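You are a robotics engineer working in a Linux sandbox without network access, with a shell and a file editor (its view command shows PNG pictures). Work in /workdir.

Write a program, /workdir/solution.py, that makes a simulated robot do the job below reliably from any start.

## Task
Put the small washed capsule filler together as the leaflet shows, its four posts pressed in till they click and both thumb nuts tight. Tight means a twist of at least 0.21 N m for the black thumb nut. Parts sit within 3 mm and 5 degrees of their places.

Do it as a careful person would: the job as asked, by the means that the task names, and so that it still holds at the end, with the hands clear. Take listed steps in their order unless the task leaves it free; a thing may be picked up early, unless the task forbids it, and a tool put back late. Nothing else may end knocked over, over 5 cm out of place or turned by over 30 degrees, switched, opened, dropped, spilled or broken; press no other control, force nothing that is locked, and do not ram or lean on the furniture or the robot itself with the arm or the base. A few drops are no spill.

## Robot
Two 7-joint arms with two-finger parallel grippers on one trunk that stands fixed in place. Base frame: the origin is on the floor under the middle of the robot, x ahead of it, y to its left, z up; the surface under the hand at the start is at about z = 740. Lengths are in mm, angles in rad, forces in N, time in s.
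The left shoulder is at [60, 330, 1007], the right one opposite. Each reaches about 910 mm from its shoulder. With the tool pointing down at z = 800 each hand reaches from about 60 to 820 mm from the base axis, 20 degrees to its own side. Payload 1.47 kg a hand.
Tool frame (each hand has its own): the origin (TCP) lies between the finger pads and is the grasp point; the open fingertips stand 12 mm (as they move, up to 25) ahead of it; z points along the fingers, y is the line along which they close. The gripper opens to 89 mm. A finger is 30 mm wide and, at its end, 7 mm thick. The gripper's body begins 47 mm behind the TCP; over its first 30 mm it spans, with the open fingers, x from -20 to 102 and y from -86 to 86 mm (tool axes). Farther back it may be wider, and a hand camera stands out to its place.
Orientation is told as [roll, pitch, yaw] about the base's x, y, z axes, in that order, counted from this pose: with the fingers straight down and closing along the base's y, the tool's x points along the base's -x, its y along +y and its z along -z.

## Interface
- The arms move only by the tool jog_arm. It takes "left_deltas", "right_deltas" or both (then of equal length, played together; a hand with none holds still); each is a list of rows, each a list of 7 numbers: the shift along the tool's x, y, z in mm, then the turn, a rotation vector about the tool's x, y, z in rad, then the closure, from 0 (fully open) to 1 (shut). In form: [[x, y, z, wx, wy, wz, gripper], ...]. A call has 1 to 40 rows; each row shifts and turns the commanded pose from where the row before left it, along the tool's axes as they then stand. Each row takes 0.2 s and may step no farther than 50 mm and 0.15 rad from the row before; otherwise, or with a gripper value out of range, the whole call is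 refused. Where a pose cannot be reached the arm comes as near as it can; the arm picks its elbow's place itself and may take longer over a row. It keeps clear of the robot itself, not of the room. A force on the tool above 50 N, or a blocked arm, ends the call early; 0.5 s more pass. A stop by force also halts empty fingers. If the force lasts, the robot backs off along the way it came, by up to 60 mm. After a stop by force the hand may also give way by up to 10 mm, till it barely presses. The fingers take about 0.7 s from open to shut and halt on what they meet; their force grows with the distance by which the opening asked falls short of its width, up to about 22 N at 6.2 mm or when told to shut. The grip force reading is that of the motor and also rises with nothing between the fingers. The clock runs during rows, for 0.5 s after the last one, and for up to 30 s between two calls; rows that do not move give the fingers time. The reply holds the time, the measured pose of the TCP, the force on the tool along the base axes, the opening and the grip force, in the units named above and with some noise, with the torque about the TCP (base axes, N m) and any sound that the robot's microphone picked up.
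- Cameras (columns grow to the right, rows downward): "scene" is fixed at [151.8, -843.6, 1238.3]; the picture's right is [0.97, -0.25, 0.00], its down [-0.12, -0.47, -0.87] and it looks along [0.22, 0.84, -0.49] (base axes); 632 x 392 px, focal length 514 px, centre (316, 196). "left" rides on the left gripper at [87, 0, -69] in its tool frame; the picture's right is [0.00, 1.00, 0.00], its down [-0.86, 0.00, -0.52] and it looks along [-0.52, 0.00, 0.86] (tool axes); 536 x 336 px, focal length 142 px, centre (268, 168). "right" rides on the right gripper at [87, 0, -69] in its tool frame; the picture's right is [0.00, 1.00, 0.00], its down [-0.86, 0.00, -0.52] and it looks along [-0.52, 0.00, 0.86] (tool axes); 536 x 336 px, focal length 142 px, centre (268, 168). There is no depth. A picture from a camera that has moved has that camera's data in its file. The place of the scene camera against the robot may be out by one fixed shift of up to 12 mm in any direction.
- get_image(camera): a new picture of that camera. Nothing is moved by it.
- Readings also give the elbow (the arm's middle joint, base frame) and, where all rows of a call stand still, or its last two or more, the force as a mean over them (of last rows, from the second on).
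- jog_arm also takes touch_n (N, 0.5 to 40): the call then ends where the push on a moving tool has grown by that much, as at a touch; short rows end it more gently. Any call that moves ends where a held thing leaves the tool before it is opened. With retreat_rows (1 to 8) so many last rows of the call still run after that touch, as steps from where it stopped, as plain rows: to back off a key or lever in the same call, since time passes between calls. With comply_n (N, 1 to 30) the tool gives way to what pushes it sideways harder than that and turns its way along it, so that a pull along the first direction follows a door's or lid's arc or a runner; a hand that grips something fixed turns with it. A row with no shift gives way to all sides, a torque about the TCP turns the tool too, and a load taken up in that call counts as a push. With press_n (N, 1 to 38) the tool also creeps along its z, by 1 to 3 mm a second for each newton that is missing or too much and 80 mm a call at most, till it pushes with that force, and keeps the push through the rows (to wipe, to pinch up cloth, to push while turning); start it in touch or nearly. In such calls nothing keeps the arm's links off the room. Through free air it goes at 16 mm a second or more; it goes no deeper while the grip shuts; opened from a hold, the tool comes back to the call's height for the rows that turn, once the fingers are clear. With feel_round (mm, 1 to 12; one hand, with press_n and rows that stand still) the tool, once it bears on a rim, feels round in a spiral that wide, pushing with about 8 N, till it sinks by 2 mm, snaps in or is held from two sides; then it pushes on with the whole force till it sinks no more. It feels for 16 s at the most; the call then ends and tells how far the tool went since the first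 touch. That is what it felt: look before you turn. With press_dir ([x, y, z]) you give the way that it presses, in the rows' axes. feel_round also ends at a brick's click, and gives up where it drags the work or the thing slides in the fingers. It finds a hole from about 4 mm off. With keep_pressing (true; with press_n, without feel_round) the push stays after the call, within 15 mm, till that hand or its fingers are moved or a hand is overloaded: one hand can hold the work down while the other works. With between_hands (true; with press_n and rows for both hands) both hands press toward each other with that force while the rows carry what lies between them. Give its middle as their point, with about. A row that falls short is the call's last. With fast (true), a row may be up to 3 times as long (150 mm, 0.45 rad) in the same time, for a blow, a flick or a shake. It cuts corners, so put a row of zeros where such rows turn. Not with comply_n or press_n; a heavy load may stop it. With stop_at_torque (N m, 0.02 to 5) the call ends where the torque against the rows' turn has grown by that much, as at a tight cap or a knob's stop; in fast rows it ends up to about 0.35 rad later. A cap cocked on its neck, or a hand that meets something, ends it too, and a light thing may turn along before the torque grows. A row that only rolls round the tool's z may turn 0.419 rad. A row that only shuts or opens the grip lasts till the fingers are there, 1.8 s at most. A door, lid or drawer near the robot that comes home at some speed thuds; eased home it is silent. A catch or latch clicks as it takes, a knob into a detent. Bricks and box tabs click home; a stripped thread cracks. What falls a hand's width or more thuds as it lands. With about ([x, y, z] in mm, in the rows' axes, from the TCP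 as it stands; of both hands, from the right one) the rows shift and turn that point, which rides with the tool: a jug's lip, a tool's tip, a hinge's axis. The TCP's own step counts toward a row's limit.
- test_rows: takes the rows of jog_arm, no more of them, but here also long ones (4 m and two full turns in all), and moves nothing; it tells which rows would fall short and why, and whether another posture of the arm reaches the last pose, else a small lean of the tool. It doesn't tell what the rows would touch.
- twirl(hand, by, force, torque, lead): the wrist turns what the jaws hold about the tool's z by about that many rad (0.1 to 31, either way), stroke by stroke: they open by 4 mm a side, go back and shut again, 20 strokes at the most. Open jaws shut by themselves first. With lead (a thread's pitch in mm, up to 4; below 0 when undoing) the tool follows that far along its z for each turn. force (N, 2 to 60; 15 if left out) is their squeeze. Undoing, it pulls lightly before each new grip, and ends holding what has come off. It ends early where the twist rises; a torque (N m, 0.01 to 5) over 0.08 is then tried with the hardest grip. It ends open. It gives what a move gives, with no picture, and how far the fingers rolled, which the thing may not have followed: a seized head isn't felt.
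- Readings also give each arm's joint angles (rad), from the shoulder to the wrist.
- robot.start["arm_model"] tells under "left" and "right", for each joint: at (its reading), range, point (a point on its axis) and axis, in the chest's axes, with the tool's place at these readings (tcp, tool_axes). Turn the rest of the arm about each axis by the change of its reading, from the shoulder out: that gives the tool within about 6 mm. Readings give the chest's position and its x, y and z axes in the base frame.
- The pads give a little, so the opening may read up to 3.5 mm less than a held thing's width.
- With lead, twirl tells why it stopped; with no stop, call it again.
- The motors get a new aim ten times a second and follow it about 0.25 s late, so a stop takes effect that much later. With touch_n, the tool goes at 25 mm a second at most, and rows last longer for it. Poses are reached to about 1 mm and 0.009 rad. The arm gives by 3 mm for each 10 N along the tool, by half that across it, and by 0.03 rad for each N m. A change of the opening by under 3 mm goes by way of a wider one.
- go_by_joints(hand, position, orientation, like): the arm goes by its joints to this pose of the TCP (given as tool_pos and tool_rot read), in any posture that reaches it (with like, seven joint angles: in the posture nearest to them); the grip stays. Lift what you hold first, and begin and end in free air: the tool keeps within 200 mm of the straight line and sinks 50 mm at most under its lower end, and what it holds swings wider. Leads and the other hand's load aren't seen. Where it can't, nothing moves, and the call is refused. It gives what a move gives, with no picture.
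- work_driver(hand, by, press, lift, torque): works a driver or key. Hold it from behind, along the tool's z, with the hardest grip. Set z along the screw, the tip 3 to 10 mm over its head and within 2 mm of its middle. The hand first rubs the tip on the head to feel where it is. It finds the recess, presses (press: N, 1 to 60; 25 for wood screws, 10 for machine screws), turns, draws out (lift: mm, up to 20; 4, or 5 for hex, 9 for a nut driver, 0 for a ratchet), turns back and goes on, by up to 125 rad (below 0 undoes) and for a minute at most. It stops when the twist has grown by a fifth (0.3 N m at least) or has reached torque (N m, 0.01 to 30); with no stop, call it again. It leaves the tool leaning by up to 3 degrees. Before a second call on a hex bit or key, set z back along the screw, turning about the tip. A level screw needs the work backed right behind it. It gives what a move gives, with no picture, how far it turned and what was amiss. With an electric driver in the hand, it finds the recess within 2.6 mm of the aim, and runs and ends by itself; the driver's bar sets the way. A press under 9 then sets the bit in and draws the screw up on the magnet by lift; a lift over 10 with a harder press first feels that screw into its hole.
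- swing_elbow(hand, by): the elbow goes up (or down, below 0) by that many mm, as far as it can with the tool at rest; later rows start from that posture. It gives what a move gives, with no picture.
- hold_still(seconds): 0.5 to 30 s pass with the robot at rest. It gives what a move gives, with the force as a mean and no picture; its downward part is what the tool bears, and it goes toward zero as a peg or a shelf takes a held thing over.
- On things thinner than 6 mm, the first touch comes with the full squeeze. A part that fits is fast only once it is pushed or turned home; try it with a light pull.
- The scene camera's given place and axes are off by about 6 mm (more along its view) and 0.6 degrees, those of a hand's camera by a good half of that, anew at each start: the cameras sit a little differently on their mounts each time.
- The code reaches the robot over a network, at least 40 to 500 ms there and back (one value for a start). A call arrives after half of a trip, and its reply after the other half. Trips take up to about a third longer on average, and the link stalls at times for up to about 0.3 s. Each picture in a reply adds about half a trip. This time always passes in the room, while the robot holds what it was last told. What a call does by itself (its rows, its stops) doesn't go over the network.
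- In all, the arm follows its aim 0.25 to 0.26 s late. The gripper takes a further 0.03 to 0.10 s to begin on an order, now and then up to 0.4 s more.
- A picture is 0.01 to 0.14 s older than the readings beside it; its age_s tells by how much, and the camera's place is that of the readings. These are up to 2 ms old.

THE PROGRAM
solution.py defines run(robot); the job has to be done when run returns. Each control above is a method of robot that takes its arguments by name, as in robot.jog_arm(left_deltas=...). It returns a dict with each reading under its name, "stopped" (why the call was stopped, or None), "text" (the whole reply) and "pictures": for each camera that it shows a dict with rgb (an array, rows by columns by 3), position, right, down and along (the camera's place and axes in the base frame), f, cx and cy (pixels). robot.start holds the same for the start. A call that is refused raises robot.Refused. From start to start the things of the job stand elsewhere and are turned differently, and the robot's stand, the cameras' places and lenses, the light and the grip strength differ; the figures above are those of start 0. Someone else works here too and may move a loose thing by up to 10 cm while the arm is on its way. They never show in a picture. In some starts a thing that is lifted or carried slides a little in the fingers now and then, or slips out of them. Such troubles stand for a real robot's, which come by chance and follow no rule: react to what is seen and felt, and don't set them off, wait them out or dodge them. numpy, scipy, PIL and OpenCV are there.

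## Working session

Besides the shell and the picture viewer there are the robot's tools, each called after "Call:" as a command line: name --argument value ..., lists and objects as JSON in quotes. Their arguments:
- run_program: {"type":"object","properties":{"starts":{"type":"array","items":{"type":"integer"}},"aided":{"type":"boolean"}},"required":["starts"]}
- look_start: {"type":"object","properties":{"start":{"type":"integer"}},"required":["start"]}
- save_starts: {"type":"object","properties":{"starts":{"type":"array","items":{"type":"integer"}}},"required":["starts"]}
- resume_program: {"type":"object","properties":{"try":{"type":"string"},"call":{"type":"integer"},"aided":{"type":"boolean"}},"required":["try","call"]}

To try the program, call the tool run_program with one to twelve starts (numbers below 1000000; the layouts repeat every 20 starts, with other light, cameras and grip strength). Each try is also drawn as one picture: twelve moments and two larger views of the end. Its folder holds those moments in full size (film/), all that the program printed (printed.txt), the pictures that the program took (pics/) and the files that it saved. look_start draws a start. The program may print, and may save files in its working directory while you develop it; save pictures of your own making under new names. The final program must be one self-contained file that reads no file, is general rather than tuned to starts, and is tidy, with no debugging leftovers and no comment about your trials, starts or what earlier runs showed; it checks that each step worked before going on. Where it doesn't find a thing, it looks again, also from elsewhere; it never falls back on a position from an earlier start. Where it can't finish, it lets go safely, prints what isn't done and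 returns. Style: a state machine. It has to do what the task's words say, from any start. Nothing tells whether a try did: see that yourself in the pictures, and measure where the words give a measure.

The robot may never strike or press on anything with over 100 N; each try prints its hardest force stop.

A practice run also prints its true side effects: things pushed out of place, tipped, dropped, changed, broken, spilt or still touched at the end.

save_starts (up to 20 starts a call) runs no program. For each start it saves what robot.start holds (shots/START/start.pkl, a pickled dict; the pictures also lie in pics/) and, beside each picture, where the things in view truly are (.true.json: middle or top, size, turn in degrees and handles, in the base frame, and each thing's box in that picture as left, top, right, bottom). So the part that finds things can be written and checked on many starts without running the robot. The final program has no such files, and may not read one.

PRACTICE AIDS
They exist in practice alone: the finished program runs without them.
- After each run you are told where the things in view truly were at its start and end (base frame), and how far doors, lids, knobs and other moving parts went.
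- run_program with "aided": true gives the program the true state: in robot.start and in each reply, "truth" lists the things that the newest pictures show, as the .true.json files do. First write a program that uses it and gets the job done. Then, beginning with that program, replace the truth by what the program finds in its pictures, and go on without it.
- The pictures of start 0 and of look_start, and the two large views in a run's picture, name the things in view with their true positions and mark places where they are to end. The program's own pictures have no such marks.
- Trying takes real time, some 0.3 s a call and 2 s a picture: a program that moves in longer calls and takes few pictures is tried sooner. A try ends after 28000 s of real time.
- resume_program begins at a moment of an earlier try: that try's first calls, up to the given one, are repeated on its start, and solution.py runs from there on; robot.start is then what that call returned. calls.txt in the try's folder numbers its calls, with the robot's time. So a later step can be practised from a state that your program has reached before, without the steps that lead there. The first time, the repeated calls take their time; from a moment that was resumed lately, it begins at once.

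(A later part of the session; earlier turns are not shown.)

```bash
cd /workdir; sed -n 286,375p src/i_job.py; cat src/g_arm.py
```

```text
        self.setbacks, self.retaken = self.setbacks + 1, []
        return [view for _, view in self.tour()], everywhere

    def search(self):
        shape = self.place.shape
        known = self.loose(shape)
        views, area = self.search_views()
        if views:
            self.identify(shape, views, *area, self.bench.floors(*area), 1)
        self.found = next((part for part in self.loose(shape) if part not in known), None)
        self.searches += 1
        if self.searches > 3 and not self.found:
            self.dismissed = []
            if self.doubted:
                print(f"the {shape.name} was felt to go in, and shows nowhere else")
                self.bench.parts.append(self.doubted)
                return self.settle_in(self.place, self.doubted)
        return State.CHOOSE

    # -- states: one part after another

    def choose(self):
        """Takes up the leaflet's next step: its place farthest to a side first, with the part nearest to it."""
        if self.setbacks > MOST_SETBACKS:
            return State.GIVE_UP
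        if all(place.part for place in self.places if place.shape is NUT) and not self.nuts_tight:
            return State.RUN_NUTS_DOWN
        step = next((step for step in self.steps if not all(place.part for place in step)), None)
        if step is None:
            return State.WITHDRAW
        self.place = max((place for place in step if not place.part),
                         key=lambda place: round(abs((self.base.pose @ place.pose)[1, 3]) / 30))
        loose = self.loose(self.place.shape)
        if not loose or (self.lost_at is not None and self.found not in loose):
            return State.SEARCH
        goal = (self.base.pose @ self.place.pose)[:3, 3]
        self.part = self.found if self.found in loose else min(loose, key=lambda part: norm(part.middle - goal))
        return State.APPROACH

    def first_in_reach(self, plans):
        for plan in plans:
            if self.use(plan.arm).reaches(*(raised(end, height) for end in plan.ends for height in (100, 0, 100))):
                return plan
        return None

    def planner(self):
        return Planner(self.part, self.bench, sorted(self.arms, key=lambda arm: arm is not self.arm), self.shunned)

    def make_plan(self):
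        """Plans the part's way to its place or, failing that, to a free spot from which there is such a way."""
        shape, planner = self.part.shape, self.planner()
        goal = Goal([self.base.pose @ self.place.pose @ turn for turn in shape.symmetries()[:shape.turns]],
                    self.place.drop)
        direct = self.first_in_reach(planner.plans(self.part, goal))
        self.plan = direct or self.first_in_reach(itertools.islice(planner.detours(goal), 24))
        self.direct = direct is not None
        return self.plan

    def approach(self):
        """Looks at the part from above and, unless it is racked, from all round; plans the grasp by what that shows."""
        part, room = self.part, self.bench.room()
        eye = part.middle + (0.5 * part.shape.size + 115) * UP
        planned = self.make_plan()
        arms, like = ([self.arm], planned.grasp) if planned else (None, None)
        self.arm.closure = closure_for(max(planned.opening, 40) if planned else OPEN)
        views = self.look_from(eye, part.middle, arms, like)
        if not part.racked:
            for aside in turned(about_z(2 * PI / 3 * np.arange(3)), 65 * self.elsewhere()):
                views += self.look_from(eye + aside, part.middle, arms, like)
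        if planned:
            self.arm.travel(room.over(planned.grasp, self.arm.cloud(), 18), room)
            views.append(self.arm.look())
        looker = self.arm
        if self.setbacks and norm(part.middle - self.base.middle) < BASE.size + 60:
            self.refit_base(views)
        if not self.bench.confirm(part, views + self.retaken):
            self.dismiss(part)
            raise Mishap(f"the {part.shape.name} is no longer where it was")
        for place in self.places:
            if place.shape is part.shape is not POST and not place.part and self.lies_in(place, part):
                return self.settle_in(place, part)
        self.doubted = None
        if self.make_plan():
            return State.PICK if self.arm is looker else State.APPROACH
        part.fumbles += 1
        self.plan = part.fumbles > 1 and self.first_in_reach(self.planner().shoves()[:6])
        if not self.plan:
            raise Mishap(f"the {part.shape.name} cannot be taken as it lies")
        return State.SHOVE

# ---------------------------------------------------------------- the arms

class Mishap(Exception):
    """Something went otherwise than planned; the job goes on from a fresh look."""


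class Dropped(Mishap):
    """The held part has left the fingers."""


SLIDE = 12.0


class Arm:
    """One arm with its gripper and its camera.  A held part is its load, posed in the tool's frame."""

    def __init__(self, robot, name):
        self.robot, self.name = robot, name
        self.side = 1 if name == "left" else -1
        self.shoulder = np.array([60.0, 330.0 * self.side, 1007.0])
        self.home = pointing_down((330, 480 * self.side, 1020), 0.9 * self.side)
        self.closure = 0.0
        self.load, self.clicked, self.tangled = None, False, False
        self.note(robot.start)
        self.mount = inv(self.pose) @ camera_pose(robot.start["pictures"][name])

    def note(self, reply):
        turn = Rotation.from_euler("xyz", reply[f"{self.name}_tool_rot"]).as_rotvec()
        self.pose = frame(reply[f"{self.name}_tool_pos"], turn) @ DOWN
        self.width = reply[f"{self.name}_grip_width"]
        self.roll = reply[f"{self.name}_joint angles"][6]
        self.twisted = any(np.abs(reply[f"{self.name}_joint angles"][:3]) > (2.2, 1.35, 1.6))
        self.stopped = reply["stopped"] or ""
        self.clicked |= "snap" in str(reply.get("heard"))

    @property
    def load_pose(self):
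        return self.pose @ self.load.pose

    # -- what the arm can reach

    def outward(self, pose):
        """The horizontal way from the shoulder to the wrist."""
        return (pose[:3, 3] - 230 * pose[:3, 2] - self.shoulder)[:2]

    def bearing(self, pose):
        return np.arctan2(*self.outward(pose)[::-1])

    def winding(self, pose):
        """About how far the last joint stands from its lower stop at a pose."""
        return (self.side * (heading(pose @ DOWN) - self.bearing(pose)) + 0.2) % (2 * PI) - 0.2

    def strain(self, pose):
        """Zero for a pose well within reach, up to about 1 at its limits, infinite beyond them."""
        reach, winding = norm(self.outward(pose)), self.winding(pose)
        if not (215 < reach < 716 and 0.1 < winding < 5.8):
            return np.inf
        return ramp(reach, 650, 716) + ramp(reach, 280, 215) + 0.5 * ramp(abs(winding - 2.95), 2.5, 2.85)

    def route(self, waypoints, step, turn_step=0.14):
        """Poses in straight lines through the waypoints, turning the way round that the wrist allows."""
        poses = [self.pose]
        winding = self.roll + PI + wrap(self.winding(self.pose) - self.roll - PI)
        for end in waypoints:
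            start = poses[-1]
            yaws = [heading(pose @ DOWN) for pose in (start, end)]
            leans = [turn_of(about_z(-yaw) @ pose @ DOWN) for yaw, pose in zip(yaws, (start, end))]
            turn = wrap(yaws[1] - yaws[0])
            winding += self.side * (turn - wrap(self.bearing(end) - self.bearing(start)))
            laps = int(winding < -0.4) - int(winding > 6.3) if abs(turn) > 0.2 else 0
            turn, winding = turn + self.side * 2 * PI * laps, winding + 2 * PI * laps
            count = int(np.ceil(max(distance(start, end) / step, (abs(turn) + norm(leans[1] - leans[0])) / turn_step)))
            for share in np.arange(1, count + 1) / max(count, 1):
                at = start[:3, 3] + share * (end[:3, 3] - start[:3, 3])
                lean = leans[0] + share * (leans[1] - leans[0])
                poses.append(frame(at, (yaws[0] + share * turn) * UP) @ frame(turn=lean) @ DOWN)
        return np.array(poses)

    def rows(self, poses):
        steps = inv(poses[:-1]) @ poses[1:]
        return [[*map(float, step[:3, 3]), *map(float, turn_of(step)), self.closure] for step in steps]

    def reaches(self, *waypoints):
        try:
            reply = self.robot.test_rows(**{f"{self.name}_deltas": self.rows(self.route(waypoints, 200, 0.7))})
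        except self.robot.Refused:
            return False
        return "every row is in reach" in reply

    # -- moving

    def jog(self, rows, **guards):
        """Plays rows, and tells whether they ran to their end."""
        for first in range(0, len(rows), 40):
            self.note(self.robot.jog_arm(**{f"{self.name}_deltas": rows[first:first + 40]}, **guards))
            if self.load and self.width < 3:
                raise Dropped(f"the {self.load.shape.name} left the fingers")
            if self.stopped:
                return False
        return True

    def move(self, *waypoints, step=40):
        if not self.jog(self.rows(self.route(waypoints, step))):
            why = self.stopped
            self.wait()
            raise Mishap(f"the {self.name} arm was {why}")

    def probe(self, target, touch, step=2):
        """Moves slowly toward a pose, and tells whether it touched something on the way."""
        return not self.jog(self.rows(self.route([target], step)), touch_n=touch)

    def wait(self, rows=3, **guards):
        return self.jog([[0, 0, 0, 0, 0, 0, self.closure]] * rows, **guards)

    def press_down(self, force, rows=5, **guards):
        self.wait(rows, press_n=force, press_dir=[float(value) for value in -self.pose[2, :3]], **guards)

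    def settle(self, target, point=(0, 0, 0), within=0.5):
        """Nudges the tool until this point of it stands where it would at the target pose."""
        for gain in (1, 0.9, 0.7, 0.7, 0.6, 0.6):
            error, turn = placed(target, point) - placed(self.pose, point), turn_of(inv(self.pose) @ target)
            if norm(error * (1, 1, 0.5)) <= within and norm(turn) < 0.012:
                return
            swung = self.pose @ shift(*point) @ frame(turn=gain * turn * (norm(turn) > 0.006)) @ inv(shift(*point))
            self.move(shift(*gain * error) @ swung, step=5)
        if norm(placed(target, point) - placed(self.pose, point)) > 3:
            self.tangled = True
            raise Mishap(f"the {self.name} arm does not get to its pose")

    def travel(self, target, room, opening=None):
        """Goes up as far as the skyline asks, across, and down to the target."""
        if opening is not None:
            self.closure = closure_for(opening)
        poses = self.route([target], 12, 0.1)
        lacking = room.overlap(placed(poses, self.cloud())).max(1) + 12
        if (lacking < 0).all():
            return self.move(target)
        cruise = (poses[:, 2, 3] + lacking).max()
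        start, end = (raised(pose, max(0, cruise - pose[2, 3])) for pose in (self.pose, target))
        if end[2, 3] - target[2, 3] > 5 and distance(start, end) > 60:
            self.move(start, end)
            return self.move(end, target, step=15)
        return self.move(start, end, target, step=40 if distance(start, end) > 60 else 15)

    def unwind(self):
        """From free air to its home, in the posture that leaves the joints the most room: the elbow straight up."""
        like = [-self.side * self.bearing(self.home), -0.6, 0, 2.4, 0, 1.3, self.winding(self.home) - PI]
        go_home = functools.partial(self.robot.go_by_joints, hand=self.name, position=self.home[:3, 3].tolist(),
                                    orientation=[0, 0, float(heading(self.home @ DOWN))],
                                    like=[float(angle) for angle in like])
        self.tangled = False
        try:
            self.note(go_home())
        except self.robot.Refused:
            with contextlib.suppress(self.robot.Refused):
                self.note(self.robot.swing_elbow(hand=self.name, by=300))
                self.note(go_home())

    def cloud(self):
        """Points all over the gripper, in the tool's frame: on the way to the opening asked for, or with its load as
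        far down as that may have slid."""
        if self.load:
            slid = placed(shift(0, 0, SLIDE) @ self.load.pose, self.load.shape.skin)
            return np.vstack([gripper_skin(round(self.width))[::2], slid])
        widths = np.linspace(self.width, OPEN * (1 - self.closure), 3)
        return np.vstack([gripper_skin(width)[::2] for width in set(np.round(widths))])

    # -- turning a nut

    def roll_by(self, angle, lead=0.0, **guards):
        """Rolls about the fingers, following a thread of this pitch; tells whether nothing stopped it."""
        count = int(np.ceil(abs(angle) / 0.82))
        rolling = [[0, 0, 0, 0, 0, float(angle / count / 2), self.closure]] * count if count else []
        sinking = [[0, 0, float(lead * angle / (2 * PI)), 0, 0, 0, self.closure]] if lead else []
        return self.jog(rolling + sinking + rolling, **guards)

    def spin(self, angle, opening):
        """Runs the nut between the fingers down by this angle, stroke by stroke; tells how far that sinks it."""
        axis, done = self.pose[:3, 3].copy(), 0.0
        while done < angle - 0.3:
            self.roll_by(self.side * self.roll - 2.5)
            sunk = axis - THREAD_PITCH * done / (2 * PI) * UP
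            self.settle(pointing_down(sunk, heading(self.pose @ DOWN)), (0, 0, 20), within=0.6)
            self.shut()
            before = self.roll
            free = self.roll_by(min(5.0, angle - done), THREAD_PITCH, stop_at_torque=0.12)
            done += abs(self.roll - before)
            self.open_to(opening)
            if not free:
                break
        return THREAD_PITCH * done / (2 * PI)

    def tighten(self, torque):
        """Turns the nut between the fingers until it resists with this torque; tells how far that was."""
        rolled = 0.0
        for _ in range(3):
            reply = self.robot.twirl(hand=self.name, by=12, torque=torque, lead=THREAD_PITCH)
            self.note(reply)
            self.closure = closure_for(self.width)
            rolled += float(reply.get("fingers rolled") or 0)
            if "torque asked for" in self.stopped:
                return rolled
        raise Mishap("a thumb nut does not get tight")

    # -- the fingers and the camera

    def open_to(self, width):
        self.load, self.closure = None, closure_for(width)
        self.wait(2)

    def shut(self):
        self.closure = 1.0
        self.wait(2)

    def ease_onto(self, width):
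        """Closes lightly and in two steps on a thin thing, which would flip if the fingers shut on it at once."""
        for asked in (width + 2.4, width - 1.6):
            self.closure = closure_for(asked)
            self.wait(2)

    def view(self, picture):
        blinds = [(prism, self.pose) for prism in finger_prisms(self.width) + PALM]
        return View(picture, self.pose @ self.mount, blinds + (self.load.shape.at(self.load_pose) if self.load else []))

    def look(self):
        return self.view(self.robot.get_image(camera=self.name)["pictures"][self.name])

    def viewpoint(self, eye, attitude, room):
        """The tool's pose in this attitude with the camera at this place, or as much higher as the skyline asks."""
        return room.over(moved_to(attitude, eye - turned(attitude, self.mount[:3, 3])), self.cloud(), 16)


def closure_for(width):
    return float(np.clip(1 - width / OPEN, 0, 1))
```

```bash
cd /workdir; cat src/a_head.py src/c_parts.py; cat dev_tail.py; cat dev.json; cat build.sh L S
```

```text
"""Assembles the small capsule filler in the order of its leaflet.

Lengths are in mm, angles in rad, forces in N.  A pose is a 4x4 matrix.
"""
import contextlib
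import copy
import enum
import functools
import itertools
from dataclasses import dataclass, field, replace

import cv2
import numpy as np
from scipy import ndimage
from scipy.optimize import least_squares
from scipy.spatial.transform import Rotation

PI = np.pi
UP = np.array([0.0, 0.0, 1.0])
HANDS = ("left", "right")


# ---------------------------------------------------------------- geometry

def frame(at=(0, 0, 0), turn=(0, 0, 0)):
    """The pose with this origin and this rotation vector (or arrays of them)."""
    at, turn = np.broadcast_arrays(np.asarray(at, float), np.asarray(turn, float))
    pose = np.zeros(at.shape[:-1] + (4, 4))
    pose[..., :3, :3] = Rotation.from_rotvec(turn.copy()).as_matrix()
    pose[..., :3, 3] = at
    pose[..., 3, 3] = 1
    return pose


def shift(x, y, z):
    return frame((x, y, z))


def about_x(angle):
    return frame(turn=(angle, 0, 0))


def about_y(angle):
    return frame(turn=(0, angle, 0))


def about_z(angle):
    return frame(turn=np.multiply.outer(angle, UP))


def inv(pose):
    return np.linalg.inv(pose)


def turned(pose, vectors):
    return np.asarray(vectors, float) @ np.swapaxes(pose[..., :3, :3], -1, -2)


def placed(pose, points):
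    origin = pose[:3, 3] if pose.ndim == 2 else pose[:, None, :3, 3]
    return turned(pose, points) + origin


def moved_to(pose, at):
    pose = pose.copy()
    pose[:3, 3] = at
    return pose


def raised(pose, by):
    return shift(0, 0, by) @ pose


def turn_of(pose):
    return Rotation.from_matrix(pose[..., :3, :3]).as_rotvec()


def norm(vectors):
    return np.linalg.norm(vectors, axis=-1)


def unit(vectors):
    return vectors / np.maximum(norm(vectors), 1e-9)[..., None]


def dot(a, b):
    return np.einsum("...i,...i->...", a, b)


def distance(a, b):
    return norm(a[:3, 3] - b[:3, 3])


def wrap(angle):
    return (angle + PI) % (2 * PI) - PI


def tilt(pose):
    """The angle between a pose's z and the vertical."""
    return np.arccos(np.clip(pose[2, 2], -1, 1))


def heading(pose):
    """The turn about the vertical that is left when a pose is stood upright."""
    return np.arctan2(pose[1, 0] - pose[0, 1], pose[0, 0] + pose[1, 1])


def level_at(pose, z):
    return frame((*pose[:2, 3], z), (0, 0, heading(pose)))


def upright(pose):
    return level_at(pose, pose[2, 3])


DOWN = about_y(PI)


def pointing_down(at, yaw):
    """The tool's pose with the fingers straight down."""
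    return frame(at, (0, 0, yaw)) @ DOWN


# ---------------------------------------------------------------- the parts

FLIP = about_x(PI)
ON_ITS_SIDE = about_y(PI / 2)


@dataclass(eq=False)
class Shape:
    """A kind of thing.  Its frame lies in the middle of its underside, with y along its longer side.

    turns:   how many turns about its z leave it the same.
    rests:   the attitudes in which it can lie on a flat surface.
    sought:  the attitudes in which it is looked for, if not those.
    spacing: the distance between the points that stand for its edges.
    faint:   the merit under which the pictures are taken not to show it.
    wary:    how much more merit it needs where it is not expected, since much else looks like it.
    crisp:   how much the exact fit of its edges counts, beside the merit, in telling how it lies.
    vague:   by how much these must rise for it to be taken to lean.
    repeats: shifts after which it looks much the same.
    covers:  those of its prisms that are of another colour.
    """
    name: str
    colour: str
    prisms: list
    holes: list = field(default_factory=list)
    studs: list = field(default_factory=list)
    turns: int = 2
    reversible: bool = False
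    rests: tuple = (np.eye(4),)
    sought: tuple = ()
    spacing: float = 7.0
    faint: float = 0.6
    wary: float = 0.0
    crisp: float = 2.0
    vague: float = 0.08
    repeats: tuple = ()
    covers: list = field(default_factory=list)

    def __post_init__(self):
        blended = [stud.low for stud in self.studs if stud.flare]
        rims = [prism.outline(z, self.spacing) for prism in self.prisms + self.holes for z in (prism.low, prism.high)
                if z not in blended]
        rims += [prism.outline(prism.high, self.spacing) for prism in self.studs]
        self.rims, self.rim_ways = (np.vstack(column) for column in zip(*rims))
        self.height = max(prism.high for prism in self.prisms + self.studs)
        self.middle = np.array([0, 0, self.height / 2])
        self.size = norm(self.rims - self.middle).max()
        self.skin = skin(self.prisms + self.studs, max(4, self.size / 15))
        self.skin = self.material_among(self.skin)
        cloud = np.random.default_rng(0).uniform(self.skin.min(0), self.skin.max(0), (2000, 3))
        self.bulk = self.material_among(cloud)[:60]
        cloud = np.random.default_rng(0).uniform(self.skin.min(0) - 7, self.skin.max(0) + 7, (2000, 3))
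        away = Solids(self.at(np.eye(4))).gaps(cloud).min(0)
        self.halo = cloud[(away > 3.5) & (away < 7)][:150]

    def material_among(self, points):
        inside = Solids(self.at(np.eye(4))).gaps(points).min(0) < 0.01
        hollow = Solids((hole, np.eye(4)) for hole in self.holes).gaps(points).min(0, initial=1) < 0.01
        return points[inside & ~hollow]

    def at(self, pose):
        return [(prism, pose) for prism in self.prisms + self.studs]

    def contour(self, eye):
        """All edges that might show to an eye at this place in the shape's frame."""
        flanked = self.prisms + [prism for prism in self.studs if prism.flare]
        lines = [(self.rims, self.rim_ways)] + [prism.flanks(eye, 0.6 * self.spacing) for prism in flanked]
        return tuple(np.vstack(column) for column in zip(*lines))

    def surround(self, eye):
        """Points that such an eye sees just beside the shape."""
        grown = Solids(self.at(np.eye(4))).first_hits(eye, self.halo, shrink=-2.5)
        return self.halo[np.isinf(grown)]

    def symmetries(self):
        turns = [about_z(2 * PI * k / self.turns) for k in range(self.turns)]
        flipped = [turn @ shift(0, 0, self.height) @ FLIP for turn in turns]
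        return turns + flipped if self.reversible else turns


POST_SPOTS = [(x, y) for y in (-70, 70) for x in (18, -18)]
STUD_SPOTS = [(0, -112), (0, 112)]
CAPSULE_SPOTS = [(13 * i, 13 * (j - 3.5)) for i in (-1, 0, 1) for j in range(8)]
# A plate's holes repeat, so it looks much the same when shifted by their pitch.
HOLE_PITCHES = tuple(shift(13 * i, 13 * j, 0) for i, j in [(-1, 0), (1, 0), (0, -1), (0, 1), (0, -2), (0, 2)])
BASE_TOP = 17.7
STUD_TOP = 70.0
TENON = 11.5
THREAD_PITCH = 1.25


def bores(spots, radius, high):
    return [cylinder(x, y, radius, 0, high) for x, y in spots]


def plate(name, colour, half_length, thickness, holes, **more):
    return Shape(name, colour, [Prism(0, 0, 29, half_length, 0, thickness, 6)],
                 holes + bores(POST_SPOTS, 5.3, thickness), repeats=HOLE_PITCHES, **more)


@functools.lru_cache(maxsize=None)
def stacked(layers):
    """The base as one shape with these plates, each given with the height of its underside."""
    def lifted(kind, some=((BASE, 0),) + layers):
        return [replace(prism, low=prism.low + z, high=prism.high + z) for shape, z in some
                for prism in getattr(shape, kind)]

    covers = lifted("prisms", [(shape, z) for shape, z in layers if shape.colour != BASE.colour])
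    return Shape("filler", BASE.colour, lifted("prisms"), lifted("holes"), turns=1, repeats=HOLE_PITCHES, covers=covers)


BASE = Shape("base", "green",
             [Prism(-9, 0, 49, 130, 0, BASE_TOP, 6), Prism(-47, 0, 6, 40, BASE_TOP, 27.5)]
             + [cylinder(x, y, 3.75, BASE_TOP, STUD_TOP) for x, y in STUD_SPOTS],
             bores(POST_SPOTS, 4.1, BASE_TOP) + [Prism(-47, 0, 2.4, 36.1, BASE_TOP, 27.5)], turns=1)
POST = Shape("post", "steel", [cylinder(0, 0, 4, 0, TENON), cylinder(0, 0, 5, TENON, 79)],
             studs=[replace(cylinder(0, 0, 2.2, 79, 87), flare=2.8)], spacing=2.7, faint=0.35, vague=0.12,
             turns=24, rests=(ON_ITS_SIDE, np.eye(4)),
             sought=tuple(about_y(PI / 2 + slope) for slope in (0, -0.28, 0.28, -0.6, 0.6)))
EJECTOR = plate("ejector plate", "black", 82, 5, [], studs=[cylinder(x, y, 2.5, 5, 17) for x, y in CAPSULE_SPOTS])
SPRING = Shape("spring", "coil", [cylinder(0, 0, 7.5, 0, 20)], bores([(0, 0)], 5.7, 20), reversible=True,
               turns=24, rests=(np.eye(4), ON_ITS_SIDE), faint=0.75, crisp=0, vague=0.2)
LONG_PLATE = plate("long plate", "green", 126, 12, bores(CAPSULE_SPOTS, 3.9, 12) + bores(STUD_SPOTS, 4.3, 12))
WASHER = Shape("washer", "mirror", [cylinder(0, 0, 8, 0, 1.6)], bores([(0, 0)], 4.2, 1.6), turns=8,
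               sought=(np.eye(4), ON_ITS_SIDE, about_y(0.7)), faint=0.5, wary=0.2, vague=0.12)
NUT = Shape("thumb nut", "black", [cylinder(0, 0, 13.45, 5, 16), cylinder(0, 0, 7, 0, 5)], bores([(0, 0)], 4, 16),
            turns=24, rests=(np.eye(4), ON_ITS_SIDE, about_y(0.66), FLIP), faint=0.8)
MIDDLE_PLATE = plate("middle plate", "orange", 82, 8, bores(CAPSULE_SPOTS, 4.05, 8))
CAPPING_PLATE = plate("capping plate", "green", 82, 10, bores(CAPSULE_SPOTS, 4.05, 10))
GUARD_FRAME = plate("guard frame", "cream", 82, 12, [Prism(0, 0, 21.7, 55.6, 0, 12)])
CARD = Shape("scraper card", "none", [Prism(0, 0, 1.2, 35, 0, 42), Prism(0, 0, 4, 35, 42, 53.5)], spacing=5,
             rests=(np.eye(4), about_y(PI / 2 - 0.067)), faint=0.25)
TAMPER = Shape("tamper", "blue", [Prism(0, 0, 20, 54, 8, 13, 3), Prism(0, 0, 6, 29, 13, 36, 2)],
               studs=[Prism(0, 0, 15.5, 48, 0, 8)], spacing=5,
               rests=(np.eye(4), about_y(1.06), ON_ITS_SIDE, about_y(2.12)))

PLATES = (EJECTOR, LONG_PLATE, MIDDLE_PLATE, CAPPING_PLATE, GUARD_FRAME)

BOARD_TOP = 12.0
BOARD = Shape("board", "none",
              [Prism(0, 0, 160, 315, 0, BOARD_TOP), Prism(-40, -225, 15, 76, BOARD_TOP, 34),
               Prism(140, 0, 10, 30, BOARD_TOP, 23)]
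              + [Prism(x, y + side * 30, 28, 4, BOARD_TOP, 24) for side in (-1, 1)
                 for x, y in [(-115, -225), (-110, 225), (-8, 225), (95, 225)]]
              + [Prism(-100, side * 57.5, 25, 4, BOARD_TOP, 24) for side in (-1, 1)],
              studs=[cylinder(12, y, 4.5, BOARD_TOP, 21) for y in (-165, -205, -245, -285)]
              + [cylinder(62, y, radius, BOARD_TOP, top) for y in (-165, -205) for radius, top in ((5, 20), (3.5, 24))]
              + [cylinder(62, y, 3, BOARD_TOP, 18) for y in (-243, -289)],
              turns=1, spacing=12)
LEAFLET = Shape("leaflet", "cream", [Prism(1, 0, 1, 210, 0, 297)], turns=1, spacing=20)
TABLE = Prism(0, 0, 3000, 3000, -60, 0)
TABLE_EDGE = -203.0

# Where the board's racks keep the parts, and where the leaflet is propped up behind it: where to look first.
RACKED = [(BASE, shift(60, 0, 12)), (LONG_PLATE, shift(-100, 0, 24)), (MIDDLE_PLATE, shift(-110, 225, 24)),
          (CAPPING_PLATE, shift(-8, 225, 24)), (EJECTOR, shift(95, 225, 24)), (GUARD_FRAME, shift(-115, -225, 24)),
          (TAMPER, shift(125, -225, 12)), (CARD, shift(140, 0, 12))] \
    + [(POST, shift(-40, y, 12)) for y in (-165, -205, -245, -285)] \
    + [(WASHER, shift(62, y, 20)) for y in (-165, -205)]
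KIT = Shape("kit", "green", [replace(shape.prisms[0], x=shape.prisms[0].x + pose[0, 3], y=pose[1, 3], low=pose[2, 3],
                                     high=pose[2, 3] + shape.prisms[0].high) for shape, pose in RACKED[:4]], turns=1)
PROPPED = shift(225, 10, 6) @ about_y(PI / 6)




# ================================================================ development only
import pickle as _pk, os as _os, time as _tm, json as _js, io as _io, traceback as _tb, re as _re
np.set_printoptions(suppress=True, linewidth=220, precision=2)
_SH = {s.name: s for s in list(globals().values()) if isinstance(s, Shape)}
_LOG = [None]; _N = [0]; _T = [0.0]; _TRUTH = {}
import ctypes as _ct, threading as _th
_libc = _ct.CDLL('libc.so.6')
def _mem(f, k): return int(_re.findall(k + r':\s+(\d+)', open(f).read())[0]) // 1024
def _watch():
    while True:
        _tm.sleep(0.3 + _os.getpid() % 7 / 20)
def _log(*a):
    if _LOG[0]: print(f'[{_N[0]} {_T[0]:.0f}s]', *a, file=_LOG[0], flush=True)
_look = Arm.look
def _look2(s):
    v = _look(s); path = f'{_os.getcwd()}/view_{_N[0]}.pkl'; v.path = path
    with open(path, 'wb') as o: _pk.dump(dict(image=cv2.imencode('.png', np.round(v.image * 16).astype(np.uint16))[1], focal=v.focal, centre=v.centre, pose=v.pose, blinds=[(tuple(vars(p).values()), q) for p, q in v.blinds]), o)
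    return v
def _oldview(path):
    d = _pk.load(open(path, 'rb')); v = View(dict(rgb=np.zeros((336, 536, 3)), f=d['focal'], cx=0, cy=0), d['pose'], [(Prism(*p), q) for p, q in d['blinds']])
    v.image, v.centre, v.path = cv2.imdecode(d['image'], -1).astype(np.float32) / 16, d['centre'], path; return v
Arm.look = _look2
class _P(_pk.Pickler):
    def persistent_id(s, o):
        if isinstance(o, Shape): return ('shape', o.name)
        if isinstance(o, _Rec): return ('robot', '')
        if isinstance(o, View): return ('view', o.path)
        if isinstance(o, type) and o.__module__ == __name__: return ('class', o.__name__)
        return None
class _U(_pk.Unpickler):
    def persistent_load(s, i): return _SH[i[1]] if i[0] == 'shape' else globals()[i[1]] if i[0] == 'class' else _oldview(i[1]) if i[0] == 'view' else s.robot
class _Rec:
    def __init__(s, robot):
        s.r = robot; s.Refused = robot.Refused; s.start = robot.start; s.f = open('rec.pkl', 'wb'); s.keep('start', {}, robot.start)
    def keep(s, name, k, r):
        r = dict(r); r['pictures'] = {c: {**p, 'rgb': cv2.imencode('.png', p['rgb'])[1]} for c, p in (r.get('pictures') or {}).items()}; r.pop('text', None)
        _pk.dump((name, k, r), s.f); s.f.flush()
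    def __getattr__(s, name):
        def call(**k):
            _N[0] += 1
            r = getattr(s.r, name)(**k); s.keep(name, k, r); _T[0] = r.get('time', _T[0]) or _T[0]
            if name == 'get_image':
                t = r.get('truth'); _TRUTH['t'] = t['things'] if isinstance(t, dict) else t; _TRUTH.setdefault('all', []).append(_TRUTH['t'])
            elif name == 'test_rows':
                if 'every row is in reach' not in r: _log('   test', r.get('text', '')[:160].replace('\n', ' '))
            else:
                h = k.get('hand') or ('left' if 'left_deltas' in k else 'right'); rows = np.array(k.get(h + '_deltas', [[0] * 7]))
                ex = {a: b for a, b in k.items() if not a.endswith('deltas') and a != 'press_dir'}
                xt = {a: str(b)[:90] for a, b in r.items() if b and not a.startswith(('left', 'right', 'chest', 'text', 'pictures', 'time', 'arm_model', 'truth', 'stopped in', 'stops so'))}
                _log('   ', name[:3], h[0], len(rows), ex or '', np.array(r[h + '_tool_pos']), np.array(r[h + '_tool_rot']), 'F', np.array(r[h + '_force']), 'M', r[h + '_moment'][2], 'w', r[h + '_grip_width'], xt or '')
            return r
        return call
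_NAME = {SPRING:'coil spring',NUT:'black thumb nut',TAMPER:'small blue tamper',GUARD_FRAME:'small guard frame',EJECTOR:'ejector plate',POST:'guide post',WASHER:'steel washer',CARD:'white scraper card',MIDDLE_PLATE:'small middle plate',CAPPING_PLATE:'small capping plate',LONG_PLATE:'long hole plate'}
def _err(t):
    c = [x for x in _TRUTH.get('t') or [] if x['name'] == _NAME.get(t.shape)]
    if not c: return ''
    x = min(c, key=lambda x: norm(t.middle - x['centre'])); return f"err{t.middle - x['centre']} true tilt {x['tilt']}" if norm(t.middle - x['centre']) < 25 else ''
def _say(t): return f'{t.shape.name} m{t.merit:.2f} {t.middle} yaw{np.degrees(heading(t.pose)):.1f} tilt{np.degrees(tilt(t.pose)):.1f} {_err(t)}'
def _wrap(cls, name, after):
    f = getattr(cls, name)
    def g(s, *a, **k):
        b = after(s, a, None, None); r = f(s, *a, **k); after(s, a, r, b if b is not None else 0); return r
    setattr(cls, name, g)
def _state(name):
    f = getattr(Job, name)
    def g(s):
        if name in ('choose', 'tighten', 'search', 'pick', 'carry', 'shove') and _LOG[0]:
            with open(f'job_{_N[0]}.pkl', 'wb') as o: _P(o).dump((s, name))
        try: return f(s)
        except Mishap as m: _log('MISHAP', m); raise
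    setattr(Job, name, g)
for _s in State:
    if _s is not State.END: _state(_s.name.lower())
_wrap(Bench, 'take_stock', lambda s, a, r, b: b is None or _log('  stock', s.board.pose[:3, 3], 'leaflet', s.leaflet.pose[:3, 3], round(heading(s.leaflet.pose), 2), ' '.join(f'{p.shape.name[:3]}{p.merit:.2f}' for p in s.parts)))
_wrap(Bench, 'search', lambda s, a, r, b: b is None or [_log('  cand', _say(t)) for t in r])
_wrap(Bench, 'confirm', lambda s, a, r, b: b is None or _log('  confirm', r, _say(a[0])))
_wrap(Job, 'make_plan', lambda s, a, r, b: b is None or (s.plan is None and not _log('  plan NONE')) or _log('  plan', s.plan.arm.name, 'direct' if s.direct else 'VIA', 'hold', HOLDS[s.part.shape].index(s.plan.hold), 'open', s.plan.opening, s.plan.release, 'wind', np.array([s.plan.arm.winding(p) for p in (s.plan.grasp, s.plan.goal @ s.plan.hold.grip)]), 'goal', s.plan.goal[:3, 3]))
_wrap(Job, 'refit_base', lambda s, a, r, b: s.base.pose if b is None else _log('  base', s.base.pose[:3, 3], round(np.degrees(heading(s.base.pose)), 2), 'moved', round(distance(b, s.base.pose), 1), f'm{_M[0].merit:.2f}'))
_wrap(Job, 'refit_load', lambda s, a, r, b: s.arm.load.pose if b is None else _log('  load shift', placed(s.arm.load.pose, s.arm.load.shape.middle) - placed(b, s.arm.load.shape.middle), np.degrees(turn_of(s.arm.load.pose @ inv(b))), _say(_M[0]), '| before', _err(Thing(s.arm.load.shape, s.arm.pose @ b))))
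_wrap(Job, 'look_at_place', lambda s, a, r, b: b is None or _log('  seen', r is not None, _say(_M[0]), 'off', _M[0].middle - a[0].part.middle))
_M = [None]; _examine = examine
def examine(*a, **k):
    _M[0] = _examine(*a, **k); return _M[0]
_D = dict(rows=None, left=0)
def _droptest(job, names, seed):
    """drop each named part n times, recover it, put it back"""
    rng = np.random.default_rng(seed); res = []
    jog, seat, choose, pick, give_up = Arm.jog, Job.seat, Job.choose, Job.pick, Job.give_up
    def slip(arm, rows):
        shape, c = arm.load.shape, arm.closure; wide = closure_for(min(arm.width + 12, 88)); _D['rows'] = None; _D['left'] -= 1
        jog(arm, rows[:-2] + [r[:6] + [wide] for r in rows[-2:]] + [[0, 0, 0, 0, 0, 0, wide]] * 2)
        _log('DROP', shape.name, arm.load_pose[:3, 3]); job.setbacks = 0; res.append(shape.name[:4] + ':'); arm.closure = 1.0; arm.wait(3); raise Mishap('not dropped')
    def jog2(arm, rows, **g):
        if arm.load and _D['rows'] is not None and not g and job.direct:
            if _D['rows'] < len(rows): slip(arm, rows[:_D['rows'] + 2])
            _D['rows'] -= len(rows)
        return jog(arm, rows, **g)
    def pick2(s):
        _D['rows'] = int(rng.integers(2, 15)) if _D['left'] else None
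        r = pick(s)
        if s.direct and res and res[-1][-1] == ':': res[-1] += f'ok{s.setbacks}'; _log('RECOVERED', s.part.shape.name)
        if not _D['left'] and s.direct: Job.set_down(s); return nxt(s)
        return r
    def seat2(s): _D['rows'] = None; s.arm.move(shift(*rng.uniform(-25, 25, 2), 35) @ s.arm.pose); slip(s.arm, [])
    def nxt(s):
        if not names: s.steps = []; print(' '.join(res)); return State.WITHDRAW
        name, _D['left'] = names.pop(0); s.steps = [[next(p for st in leaflet_steps() for p in st if p.shape.name.startswith(name))]]
        s.setbacks = s.misses = 0; s.lost_at = s.found = s.doubted = None; s.shunned, s.dismissed, s.nuts_tight = [], [], True; _log('NEXT', name); return State.CHOOSE
    def choose2(s): return nxt(s) if not s.nuts_tight else choose(s)
    def give2(s):
        _log('GAVE UP'); res.append('FAIL'); _D['rows'] = None
        if s.arm.load: Job.set_down(s)
        return nxt(s)
    Arm.jog, Job.seat, Job.choose, Job.pick, Job.give_up = jog2, seat2, choose2, pick2, give2
def _inject(job, p, seed):
    """the whole job without tightening; each part is dropped once with chance p; a place that fails is skipped"""
    rng = np.random.default_rng(seed); done = set(); job.nuts_tight = True
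    jog, seat, pick, give_up = Arm.jog, Job.seat, Job.pick, Job.give_up
    def slip(arm, rows):
        shape = arm.load.shape; wide = closure_for(min(arm.width + 12, 88)); _D['rows'] = None
        jog(arm, rows[:-2] + [r[:6] + [wide] for r in rows[-2:]] + [[0, 0, 0, 0, 0, 0, wide]] * 2)
        _log('DROP', shape.name, arm.load_pose[:3, 3]); arm.closure = 1.0; arm.wait(3); raise Mishap('not dropped')
    def jog2(arm, rows, **g):
        if arm.load and _D['rows'] is not None and not g and job.direct:
            if _D['rows'] < len(rows): slip(arm, rows[:_D['rows'] + 2])
            _D['rows'] -= len(rows)
        return jog(arm, rows, **g)
    def pick2(s):
        if s.place not in done and s.direct:
            done.add(s.place); _D['rows'] = int(rng.integers(2, 15)) if rng.random() < p * (1.6 if s.place.shape in (WASHER, CARD, TAMPER) else 1) else None
        return pick(s)
    def seat2(s):
        if _D['rows'] is None: return seat(s)
        s.arm.move(shift(*rng.uniform(-20, 20, 2), 20) @ s.arm.pose) if _D.update(rows=None) is None else 0; slip(s.arm, [])
    def give2(s):
        print('GAVE UP ' + s.place.shape.name); _D['rows'] = None
        if s.arm.load: Job.set_down(s)
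        s.steps = [[q for q in st if q is not s.place] for st in s.steps]; s.setbacks = s.misses = 0; s.lost_at = s.found = s.doubted = None; s.shunned, s.dismissed = [], []
        _D['left'] += 1
        return State.CHOOSE if _D['left'] < 3 else State.WITHDRAW
    Arm.jog, Job.seat, Job.pick, Job.give_up = jog2, seat2, pick2, give2
def _truths(s, a, r, b):
    if b is None: return 0
    c = {(tuple(x['centre']), x['yaw'], x['tilt']) for t in _TRUTH.get('all', [])[-len(r):] for x in t or [] if x['name'] == _NAME.get(s.place.shape)}
    _log('  truth', *sorted(c))
_wrap(Job, 'look_again', _truths)
def run(robot):
    _LOG[0] = open('log.txt', 'w'); rec = _Rec(robot); job = None; state = State.FIND_BOARD
    if robot.start['time'] > 0:
        path = open('/workdir/resume.txt').read().strip(); u = _U(open(path, 'rb')); u.robot = rec; job, name = u.load(); state = State[name.upper()]
        _N[0] = int(_re.findall(r'job_(\d+)', path)[0])
        for p, q in zip(job.places, [q for st in leaflet_steps() for q in st]): p.pose, p.entry, p.drop, p.touch, p.slack = q.pose, q.entry, q.drop, q.touch, q.slack
        rec.start = {**robot.start, "pictures": {h: dict(position=[0,0,0], right=[1,0,0], down=[0,1,0], along=[0,0,1]) for h in HANDS}}
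        rec.start.update({k: v for k, v in _pk.load(open("/workdir/shots/0/start.pkl", "rb")).items() if k not in rec.start})
        for a, b in vars(Job(rec)).items(): vars(job).setdefault(a, b)
        for arm in job.arms:
            for a, b in vars(Arm(rec, arm.name)).items(): vars(arm).setdefault(a, b)
        if isinstance(job.plan, Plan): job.plan.hold = min(HOLDS[job.place.shape], key=lambda h: np.abs(h.grip - job.plan.hold.grip).sum())
    _th.Thread(target=_watch, daemon=True).start()
    import builtins; out = []
    globals()['print'] = lambda *a, **k: builtins.print(*a, **k) if 'file' in k else (out.append(a[0]), _log('>>', *a))
    job = job or Job(rec); K = int(_re.findall(r'start(\d+)', _os.getcwd())[0]); cfg = _js.load(open('/workdir/dev.json'))
    if str(K) in cfg: _droptest(job, cfg[str(K)], K)
    if 2000 <= K < 3000: _inject(job, cfg['p'], K)
    try: job.run(state)
    except Exception: _log(_tb.format_exc()); out.append(_tb.format_exc()[-300:])
    builtins.print(f'{sum("in place" in o for o in out)} placed, {_T[0]:.0f}s;', '; '.join(o for o in out if 'in place' not in o)[-330:])
{"p":0.25}
#!/bin/sh
cd /workdir && cat src/[a-z]_*.py > core.py && python3 -m py_compile core.py || exit 1
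case "$1" in dev) cat core.py dev_tail.py > solution.py;; final) cp core.py solution.py;; esac
#!/bin/sh
# L run [from] [to] [pattern to drop]
awk -v a="${2:-0}" -v b="${3:-99999}" '{n=substr($1,2)+0; if ($1 !~ /^\[/ || (n>=a && n<=b)) print}' /workdir/runs/$1/log.txt | grep -v "${4:-zzzz}" | sed 's/  */ /g; s/\[ /[/g; s/ \]/]/g; s/stopped in row/row/; s/the force on the tool changed by as much as was asked.*/TOUCH/; s/ true tilt/ tt/g; s/ cpu[0-9]*//' | cut -c1-200
#!/bin/sh
# S run from to : compact story
./L $1 ${2:-0} ${3:-99999} ' jog \| test \| go_ \| twi ' | sed 's/^\[\([0-9]*\) [0-9]*s\]/\1/; s/ wind \[[^]]*\]//; s/ goal \[.*//; s/ | before.*//; s/\(\.[0-9]\)[0-9]\([] ]\)/\1\2/g' | grep -v "CHOOSE\|RECOVER \|MISHAP\|CARRY\|base \[\|APPROACH\|PICK\|SEARCH\|SEAT\|CHECK\|stock\|PUSH_HOME${4:+\\|$4}" | awk '/ cand /{if($1==p&&++n>=1)next; if($1!=p)n=0; p=$1} {print}' | cut -c1-${W:-125}
```

```bash
cd /workdir; cat src/h_plan.py
```

```text
# ---------------------------------------------------------------- the leaflet's steps, and ways to hold the parts

@dataclass(eq=False)
class Place:
    """Where a part is put, in the base's frame.

    entry: the height of the part's underside at which it first meets what guides it.
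    drop:  how far above the place it may be let go, to slide the rest of the way.
    touch: the force that counts as a touch.
    slack: how far above the place the pictures may put it when it is there.
    """
    shape: Shape
    pose: np.ndarray
    entry: float
    drop: float = 3.0
    touch: float = 6.0
    slack: float = 3.0
    part: Thing = None


POST_TOP = BASE_TOP - TENON + POST.height
SPRING_SEAT = BASE_TOP + 5
DECK = SPRING_SEAT + SPRING.height + LONG_PLATE.height
NUT_SEAT = DECK + WASHER.height
NUT_START = STUD_TOP - 7
CAPPED = DECK + MIDDLE_PLATE.height + CAPPING_PLATE.height
TIGHT = 0.3


def leaflet_steps():
    def centred(shape, z):
        return [Place(shape, shift(0, 0, z), POST_TOP, drop=12, slack=2.2)]

    return [[Place(POST, shift(x, y, BASE_TOP - TENON), BASE_TOP, drop=7, touch=5) for x, y in POST_SPOTS],
            centred(EJECTOR, BASE_TOP),
            [Place(SPRING, shift(x, y, SPRING_SEAT), POST_TOP, drop=45, touch=4, slack=9) for x, y in POST_SPOTS],
            centred(LONG_PLATE, DECK - LONG_PLATE.height),
            [Place(WASHER, shift(x, y, DECK), STUD_TOP, drop=10, touch=3, slack=5) for x, y in STUD_SPOTS],
            [Place(NUT, shift(x, y, NUT_START), STUD_TOP, drop=3.5, touch=3, slack=4) for x, y in STUD_SPOTS],
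            centred(MIDDLE_PLATE, DECK),
            centred(CAPPING_PLATE, DECK + MIDDLE_PLATE.height),
            centred(GUARD_FRAME, CAPPED),
            [Place(CARD, shift(-47, 0, BASE_TOP), 27.5, touch=3)],
            [Place(TAMPER, shift(0, 0, CAPPED - 8), CAPPED + GUARD_FRAME.height, touch=4)]]


@dataclass(eq=False)
class Hold:
    """A way to grip a part: the tool's pose in the part's frame, the width between the pads, and a reluctance."""
    grip: np.ndarray
    width: float
    cost: float


def hold(width, tips, cost=0.0, lean=0.0, yaw=0.0):
    """The hold that has the middle of the fingertips at this point of the part."""
    return Hold(shift(*tips) @ about_z(yaw) @ about_y(lean) @ DOWN @ shift(0, 0, -tip_depth(width)), width, cost)


def standing_holds(radius, high, highest):
    """Holds on an upright round part; those higher up, off the middle or leaning are for tight corners."""
    holds = [hold(2 * radius, (0, 0, 2)), hold(2 * radius, (0, 0, 5), 0.3)]
    for z, cost in ((high, 1.0), (highest, 2.0)):
        holds += [hold(2 * radius, (aside, 0, z), cost + abs(aside) / 12) for aside in (0, -6, 6, -11, 11)]
    return holds + [hold(2 * radius, (0, 0, high), 1.8, lean) for lean in (-0.35, 0.35)]


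def lying_holds(width, axis, slanted, crosswise):
    """Holds on a part that lies with its axis this high, with the fingers' low corners at these spots along it.

    From 45 degrees it can be set upright; from about straight above it can only be moved."""
    def by_corner(z, slope, cost):
        return hold(width, (1.3 - axis + 15 * abs(np.sin(slope)), 0, z - 15 * np.sign(slope) * np.cos(slope)), cost,
                    PI / 2 - slope)

    holds = [by_corner(z, PI / 4, 1.5 + k / 3) for k, z in enumerate(slanted)]
    holds += [by_corner(z, 0, 3 + k / 2) for k, z in enumerate(crosswise)]
    holds += [by_corner(z, side * slope, 4.5) for z in crosswise[:3] for slope in (0.15, 0.3, 0.45) for side in (-1, 1)]
    return holds + [spun(way, PI) for way in holds]


def leaning_holds(width, z, leans, depths, asides):
    """Holds on a part that has toppled any way.  The fingertips pass this height on its axis by each depth."""
    return [hold(width, turned(about_y(side * lean), (side * aside, 0, -depth)) + z * UP,
                 1.5 + lean + 0.6 * k + abs(aside) / 9, side * lean)
            for lean in leans for side in (-1, 1) for k, depth in enumerate(depths) for aside in asides]


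def spun(way, angle):
    return replace(way, grip=way.grip @ about_z(angle))


# The deeper a part sits between the pads, the farther it can slide there without falling.
PLATE_HOLDS = [hold(58, (0, along, tips), cost + abs(along) / 16, yaw=PI / 2)
               for tips, cost in ((-7, 0), (-3, 1), (1.2, 2), (3, 4)) for along in (0, -14, 14, -28, 28)]
# A washer that lies flat is pinched by the low corners of leaning fingers, which bear on the ground.
PINCHES = [hold(14.6, (1 - 15 * np.cos(lean), 0, 0.7 + 15 * np.sin(lean)), cost, lean)
           for lean, cost in ((0.25, 1.5), (0.42, 2.5), (0.12, 3))]
SCREWING = hold(26.8, (0, 0, 4))
HOLDS = {
    POST: [hold(10, (0, 0, z), cost) for cost, z in enumerate((31, 43, 55))]
    + lying_holds(10, 5, (62, 50, 72), (45, 25, 65, 12, 74)),
    SPRING: standing_holds(7.5, 11, 14.5) + lying_holds(15, 7.5, (10, 13, 7), (10, 16, 4, 21, -1))
    + [spun(hold(20, (-6.2, 0, 10), 5, PI / 2), side * PI / 2) for side in (-1, 1)],
    WASHER: [hold(14.6, (0, 0, -5), yaw=PI / 8), hold(14.6, (0, 0, -2), 0.8, yaw=PI / 8)] + PINCHES,
    NUT: standing_holds(13.4, 8, 11) + leaning_holds(26.8, 10.5, (0.5, 0.8, 1.1, 1.57), (8, 4), (0, -4, 4, -9, 9))
    + leaning_holds(26.8, 10.5, (2.55,), (2.8,), (12,)),
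    CARD: [hold(70, (aside, 0, z), cost) for aside in (-5, 5) for z, cost in ((28, 0), (39, 1))]
    + lying_holds(70, 3.6, (47,), (47, 35)),
    TAMPER: [hold(12, (0, 0, z), cost, lean, PI / 2)
             for z, cost, lean in ((16, 0, 0), (22, 0.6, 0), (26, 1.5, -0.35), (26, 1.5, 0.35))]
    + leaning_holds(58, 30, (0.5, 0.8, 1.57), (6, 3, -1), (0, -4)),
    **dict.fromkeys(PLATES, PLATE_HOLDS),
}


@dataclass(eq=False)
class Plan:
    """With which arm and hold a part is taken and where it is let go, and how wide the fingers open for each."""
    arm: Arm
    hold: Hold
    grasp: np.ndarray
    opening: float
    goal: np.ndarray
    release: float

    @property
    def ends(self):
        return np.array([self.grasp, self.goal @ self.hold.grip])

    @property
    def attitudes(self):
        return self.ends[:, :3, :3]


SHOVE_RUN_UP = 7


@dataclass(eq=False)
class Shove:
    """With which arm a part is pushed, between which two poses of the tool, and where that should leave it."""
    arm: Arm
    ends: np.ndarray
    goal: np.ndarray


def crowding(room, tool, width, slacks):
    """How tight it is for the fingers, from zero to infinite, with the best of these slacks a side; and the opening."""
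    tightest = room.clearance(placed(tool, gripper_skin(width)))
    best = (np.inf, width)
    for slack in slacks if tightest > 1.2 else ():
        gap = min(tightest, slack + 1, room.clearance(placed(tool, gripper_skin(width + 2 * slack))))
        if gap > 1.2:
            best = min(best, (8 / gap - 1, width + 2 * slack))
        if gap >= min(tightest, slack):
            break
    return best


def is_workable(tool, arm):
    return tool[2, 2] < -0.5 and np.isfinite(arm.strain(tool))


@dataclass(eq=False)
class Goal:
    """Poses in any of which a part may be left, and how far above them it may be let go."""
    poses: list
    drop: float = 0.0


class Planner:
    """Finds ways to bring a part to a goal.  The first of the arms is preferred; grasps tried before are shunned."""

    def __init__(self, part, bench, arms, shunned):
        self.part, self.shape, self.bench, self.room = part, part.shape, bench, bench.room(part)
        self.arms, self.shunned = arms, shunned
        self.takes, self.leaves = (functools.lru_cache(maxsize=None)(lambda *given, ways=ways: list(ways(*given)))
                                   for ways in (self.ways_to_take, self.ways_to_leave))

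    def ways_to_take(self, part, way, arm):
        """Each feasible grasp with this hold: its cost, the tool's pose and the opening."""
        for tool in squared_up(part) @ np.array(self.shape.symmetries()) @ way.grip:
            if abs(tool[2, 1]) < (0.14 if self.shape.turns > 2 else 0.6) and is_workable(tool, arm):
                cost, opening = crowding(self.room, tool, way.width, (7, 4, 2.7, 1.8))
                cost += sum(distance(tool, old) < 8 and dot(tool[:3, 1], old[:3, 1]) ** 2 > 0.8 for old in self.shunned)
                if np.isfinite(cost):
                    yield cost + arm.strain(tool) + 0.08 * abs(arm.winding(tool) - arm.winding(arm.pose)), tool, opening

    def release(self, way, pose, height):
        cost, opening = crowding(self.room, raised(pose, height) @ way.grip, way.width, (4, 2.5))
        return cost + 0.01 * height, opening, height

    def ways_to_leave(self, goal, way, arm):
        """Each feasible release with this hold: its cost, the part's pose and the opening."""
        for pose in goal.poses:
            tool = pose @ way.grip
            if abs(tool[2, 1]) < 0.14 and is_workable(tool, arm):
                heights = {share * goal.drop for share in (0, 0.4, 0.8)}
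                cost, release, height = min(self.release(way, pose, height) for height in heights)
                if np.isfinite(cost):
                    yield cost + arm.strain(tool), raised(pose, height), release

    def plans(self, part, goal):
        """Plans that differ from one another, the easiest first."""
        plans, ways = [], sorted(HOLDS[self.shape], key=lambda way: way.cost)
        for way, (rank, arm) in itertools.product(ways, enumerate(self.arms)):
            if len(plans) > 8 and min(cost for cost, _ in plans) < way.cost + 0.4 * rank + 3:
                continue
            for take, grasp, opening in self.takes(part, way, arm):
                for leave, pose, release in self.leaves(goal, way, arm):
                    turning = abs(arm.winding(pose @ way.grip) - arm.winding(grasp))
                    cost = way.cost + take + leave + 0.1 * turning + 0.4 * rank
                    plans.append((cost, Plan(arm, way, grasp, opening, pose, release)))
        distinct = []
        for _, plan in sorted(plans, key=lambda entry: entry[0]):
            alike = [old for old in distinct if old.arm is plan.arm]
            if len(alike) < 8 and not any(np.allclose(plan.attitudes, old.attitudes, atol=0.4) for old in alike):
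                distinct.append(plan)
        return distinct

    def free_spots(self, rest):
        """Poses in which the part would rest thus on the board or the table with ample room, the nearest first."""
        shape, middle, board = self.shape, self.part.middle, self.bench.board
        spots = placed(board.pose, [(x, y, 0) for x in range(-140, 170, 25) for y in range(-450, 450, 25)])
        margins = 22 * np.array([(0, 0, 0), (1, 0, 0), (-1, 0, 0), (0, 1, 0), (0, -1, 0)])
        for at in spots[np.argsort(norm(spots - middle))]:
            near = self.room.solids.near(at, shape.size + 130)
            for yaw in np.arange(8 if shape.turns <= 2 or tilt(rest) else 1) * PI / 4:
                resting = about_z(yaw) @ at_rest(shape, rest)
                heights = near.heights((placed(resting, shape.bulk)[:, None] + margins).reshape(-1, 3) + at)
                if np.ptp(heights) < 1 and heights[0] < self.bench.board_top + 1 and norm((at - middle)[:2]) > 25:
                    yield shift(at[0], at[1], heights[0]) @ resting

    def detours(self, goal):
        """Plans that bring the part to a free spot from which there is a way to the goal; last, by a short fall."""
        for drop, rest in itertools.product((0, 16), self.shape.rests[:2]):
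            for spot in itertools.islice(self.free_spots(rest), 0, 200, 7):
                plans = self.plans(self.part, Goal([spot @ symmetry for symmetry in self.shape.symmetries()], drop))
                if plans and self.plans(Thing(self.shape, spot), goal):
                    yield from plans[:3]

    def lanes(self):
        """Frames under the part's middle whose y it can be pushed along, and how far; first those to the most room."""
        outside = placed(self.part.pose, self.shape.skin)
        foot = np.append(self.part.middle[:2], outside[:, 2].min())
        waist = np.unique(np.round(outside[:, :2] / 3) * 3, axis=0)
        waist = np.insert(waist, 2, foot[2] + 0.7 * np.ptp(outside[:, 2]), 1)
        upper = outside[outside[:, 2] > foot[2] + 2.5]
        if not len(upper):
            return []
        solids, lanes = self.room.solids.near(foot, self.shape.size + 190), []
        tightest = min(solids.gaps(upper).min(), 0) - 1.5
        for yaw in heading(self.bench.board.pose) + np.arange(24) * PI / 12:
            lane = frame(foot, yaw * UP)
            for length in range(10, 160, 10):
                way = length * lane[:3, 1]
                fallen = placed(inv(self.bench.board.pose), foot + way)[0] < TABLE_EDGE + 40
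                if fallen or solids.gaps(upper + way).min() < tightest:
                    break
                room = np.minimum(solids.gaps(waist + way, steep=10).min(0), 22)
                lanes.append((room.mean() + room.min() - 0.08 * length, lane, length))
        return [(lane, length) for _, lane, length in sorted(lanes, key=lambda entry: -entry[0]) if length > 10]

    def pushes(self):
        """Ways to push the part along those lanes with the flat of the shut fingers."""
        fingers, blocked = gripper_skin(0), []
        ways = [(aside, 0) for aside in (0, -6, 6, -12, 12) + (-22, 22) * (self.shape in PLATES)]
        for lane, length in self.lanes():
            if any(lane is other for other in blocked):
                continue
            behind = placed(inv(lane) @ self.part.pose, self.shape.skin)[:, 1].min() - 14
            starts = [lane @ hold(0, (aside, behind, 1.3 + 15 * abs(np.sin(lean))), lean=lean).grip @ about_z(turn)
                      for aside, lean in ways + [(-10, 0.35), (10, -0.35)] for turn in (0, PI)]
            starts = [start for start in starts if self.room.clearance(placed(start, fingers)) > 1.2]
            blocked += [] if starts else [lane]
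            for start, arm in itertools.product(starts, self.arms):
                path = frame(np.outer(np.linspace(0, length + SHOVE_RUN_UP, 2 + length // 10), lane[:3, 1])) @ start
                if is_workable(path[0], arm) and is_workable(path[-1], arm) \
                        and all(self.room.clearance(placed(tool, fingers)) > 1.2 for tool in path):
                    yield Shove(arm, path[[0, -1]], shift(*length * lane[:3, 1]) @ self.part.pose)
                    break

    def shoves(self):
        """Those pushes, first the ones after which the part is easiest to take."""
        def effort(shove):
            takes = (way.cost + take for way in sorted(HOLDS[self.shape], key=lambda way: way.cost)
                     for take, _, _ in self.ways_to_take(Thing(self.shape, shove.goal), way, shove.arm))
            return min(itertools.islice(takes, 6), default=np.inf) + 0.02 * distance(*shove.ends)

        return sorted(itertools.islice(self.pushes(), 40), key=effort)
```

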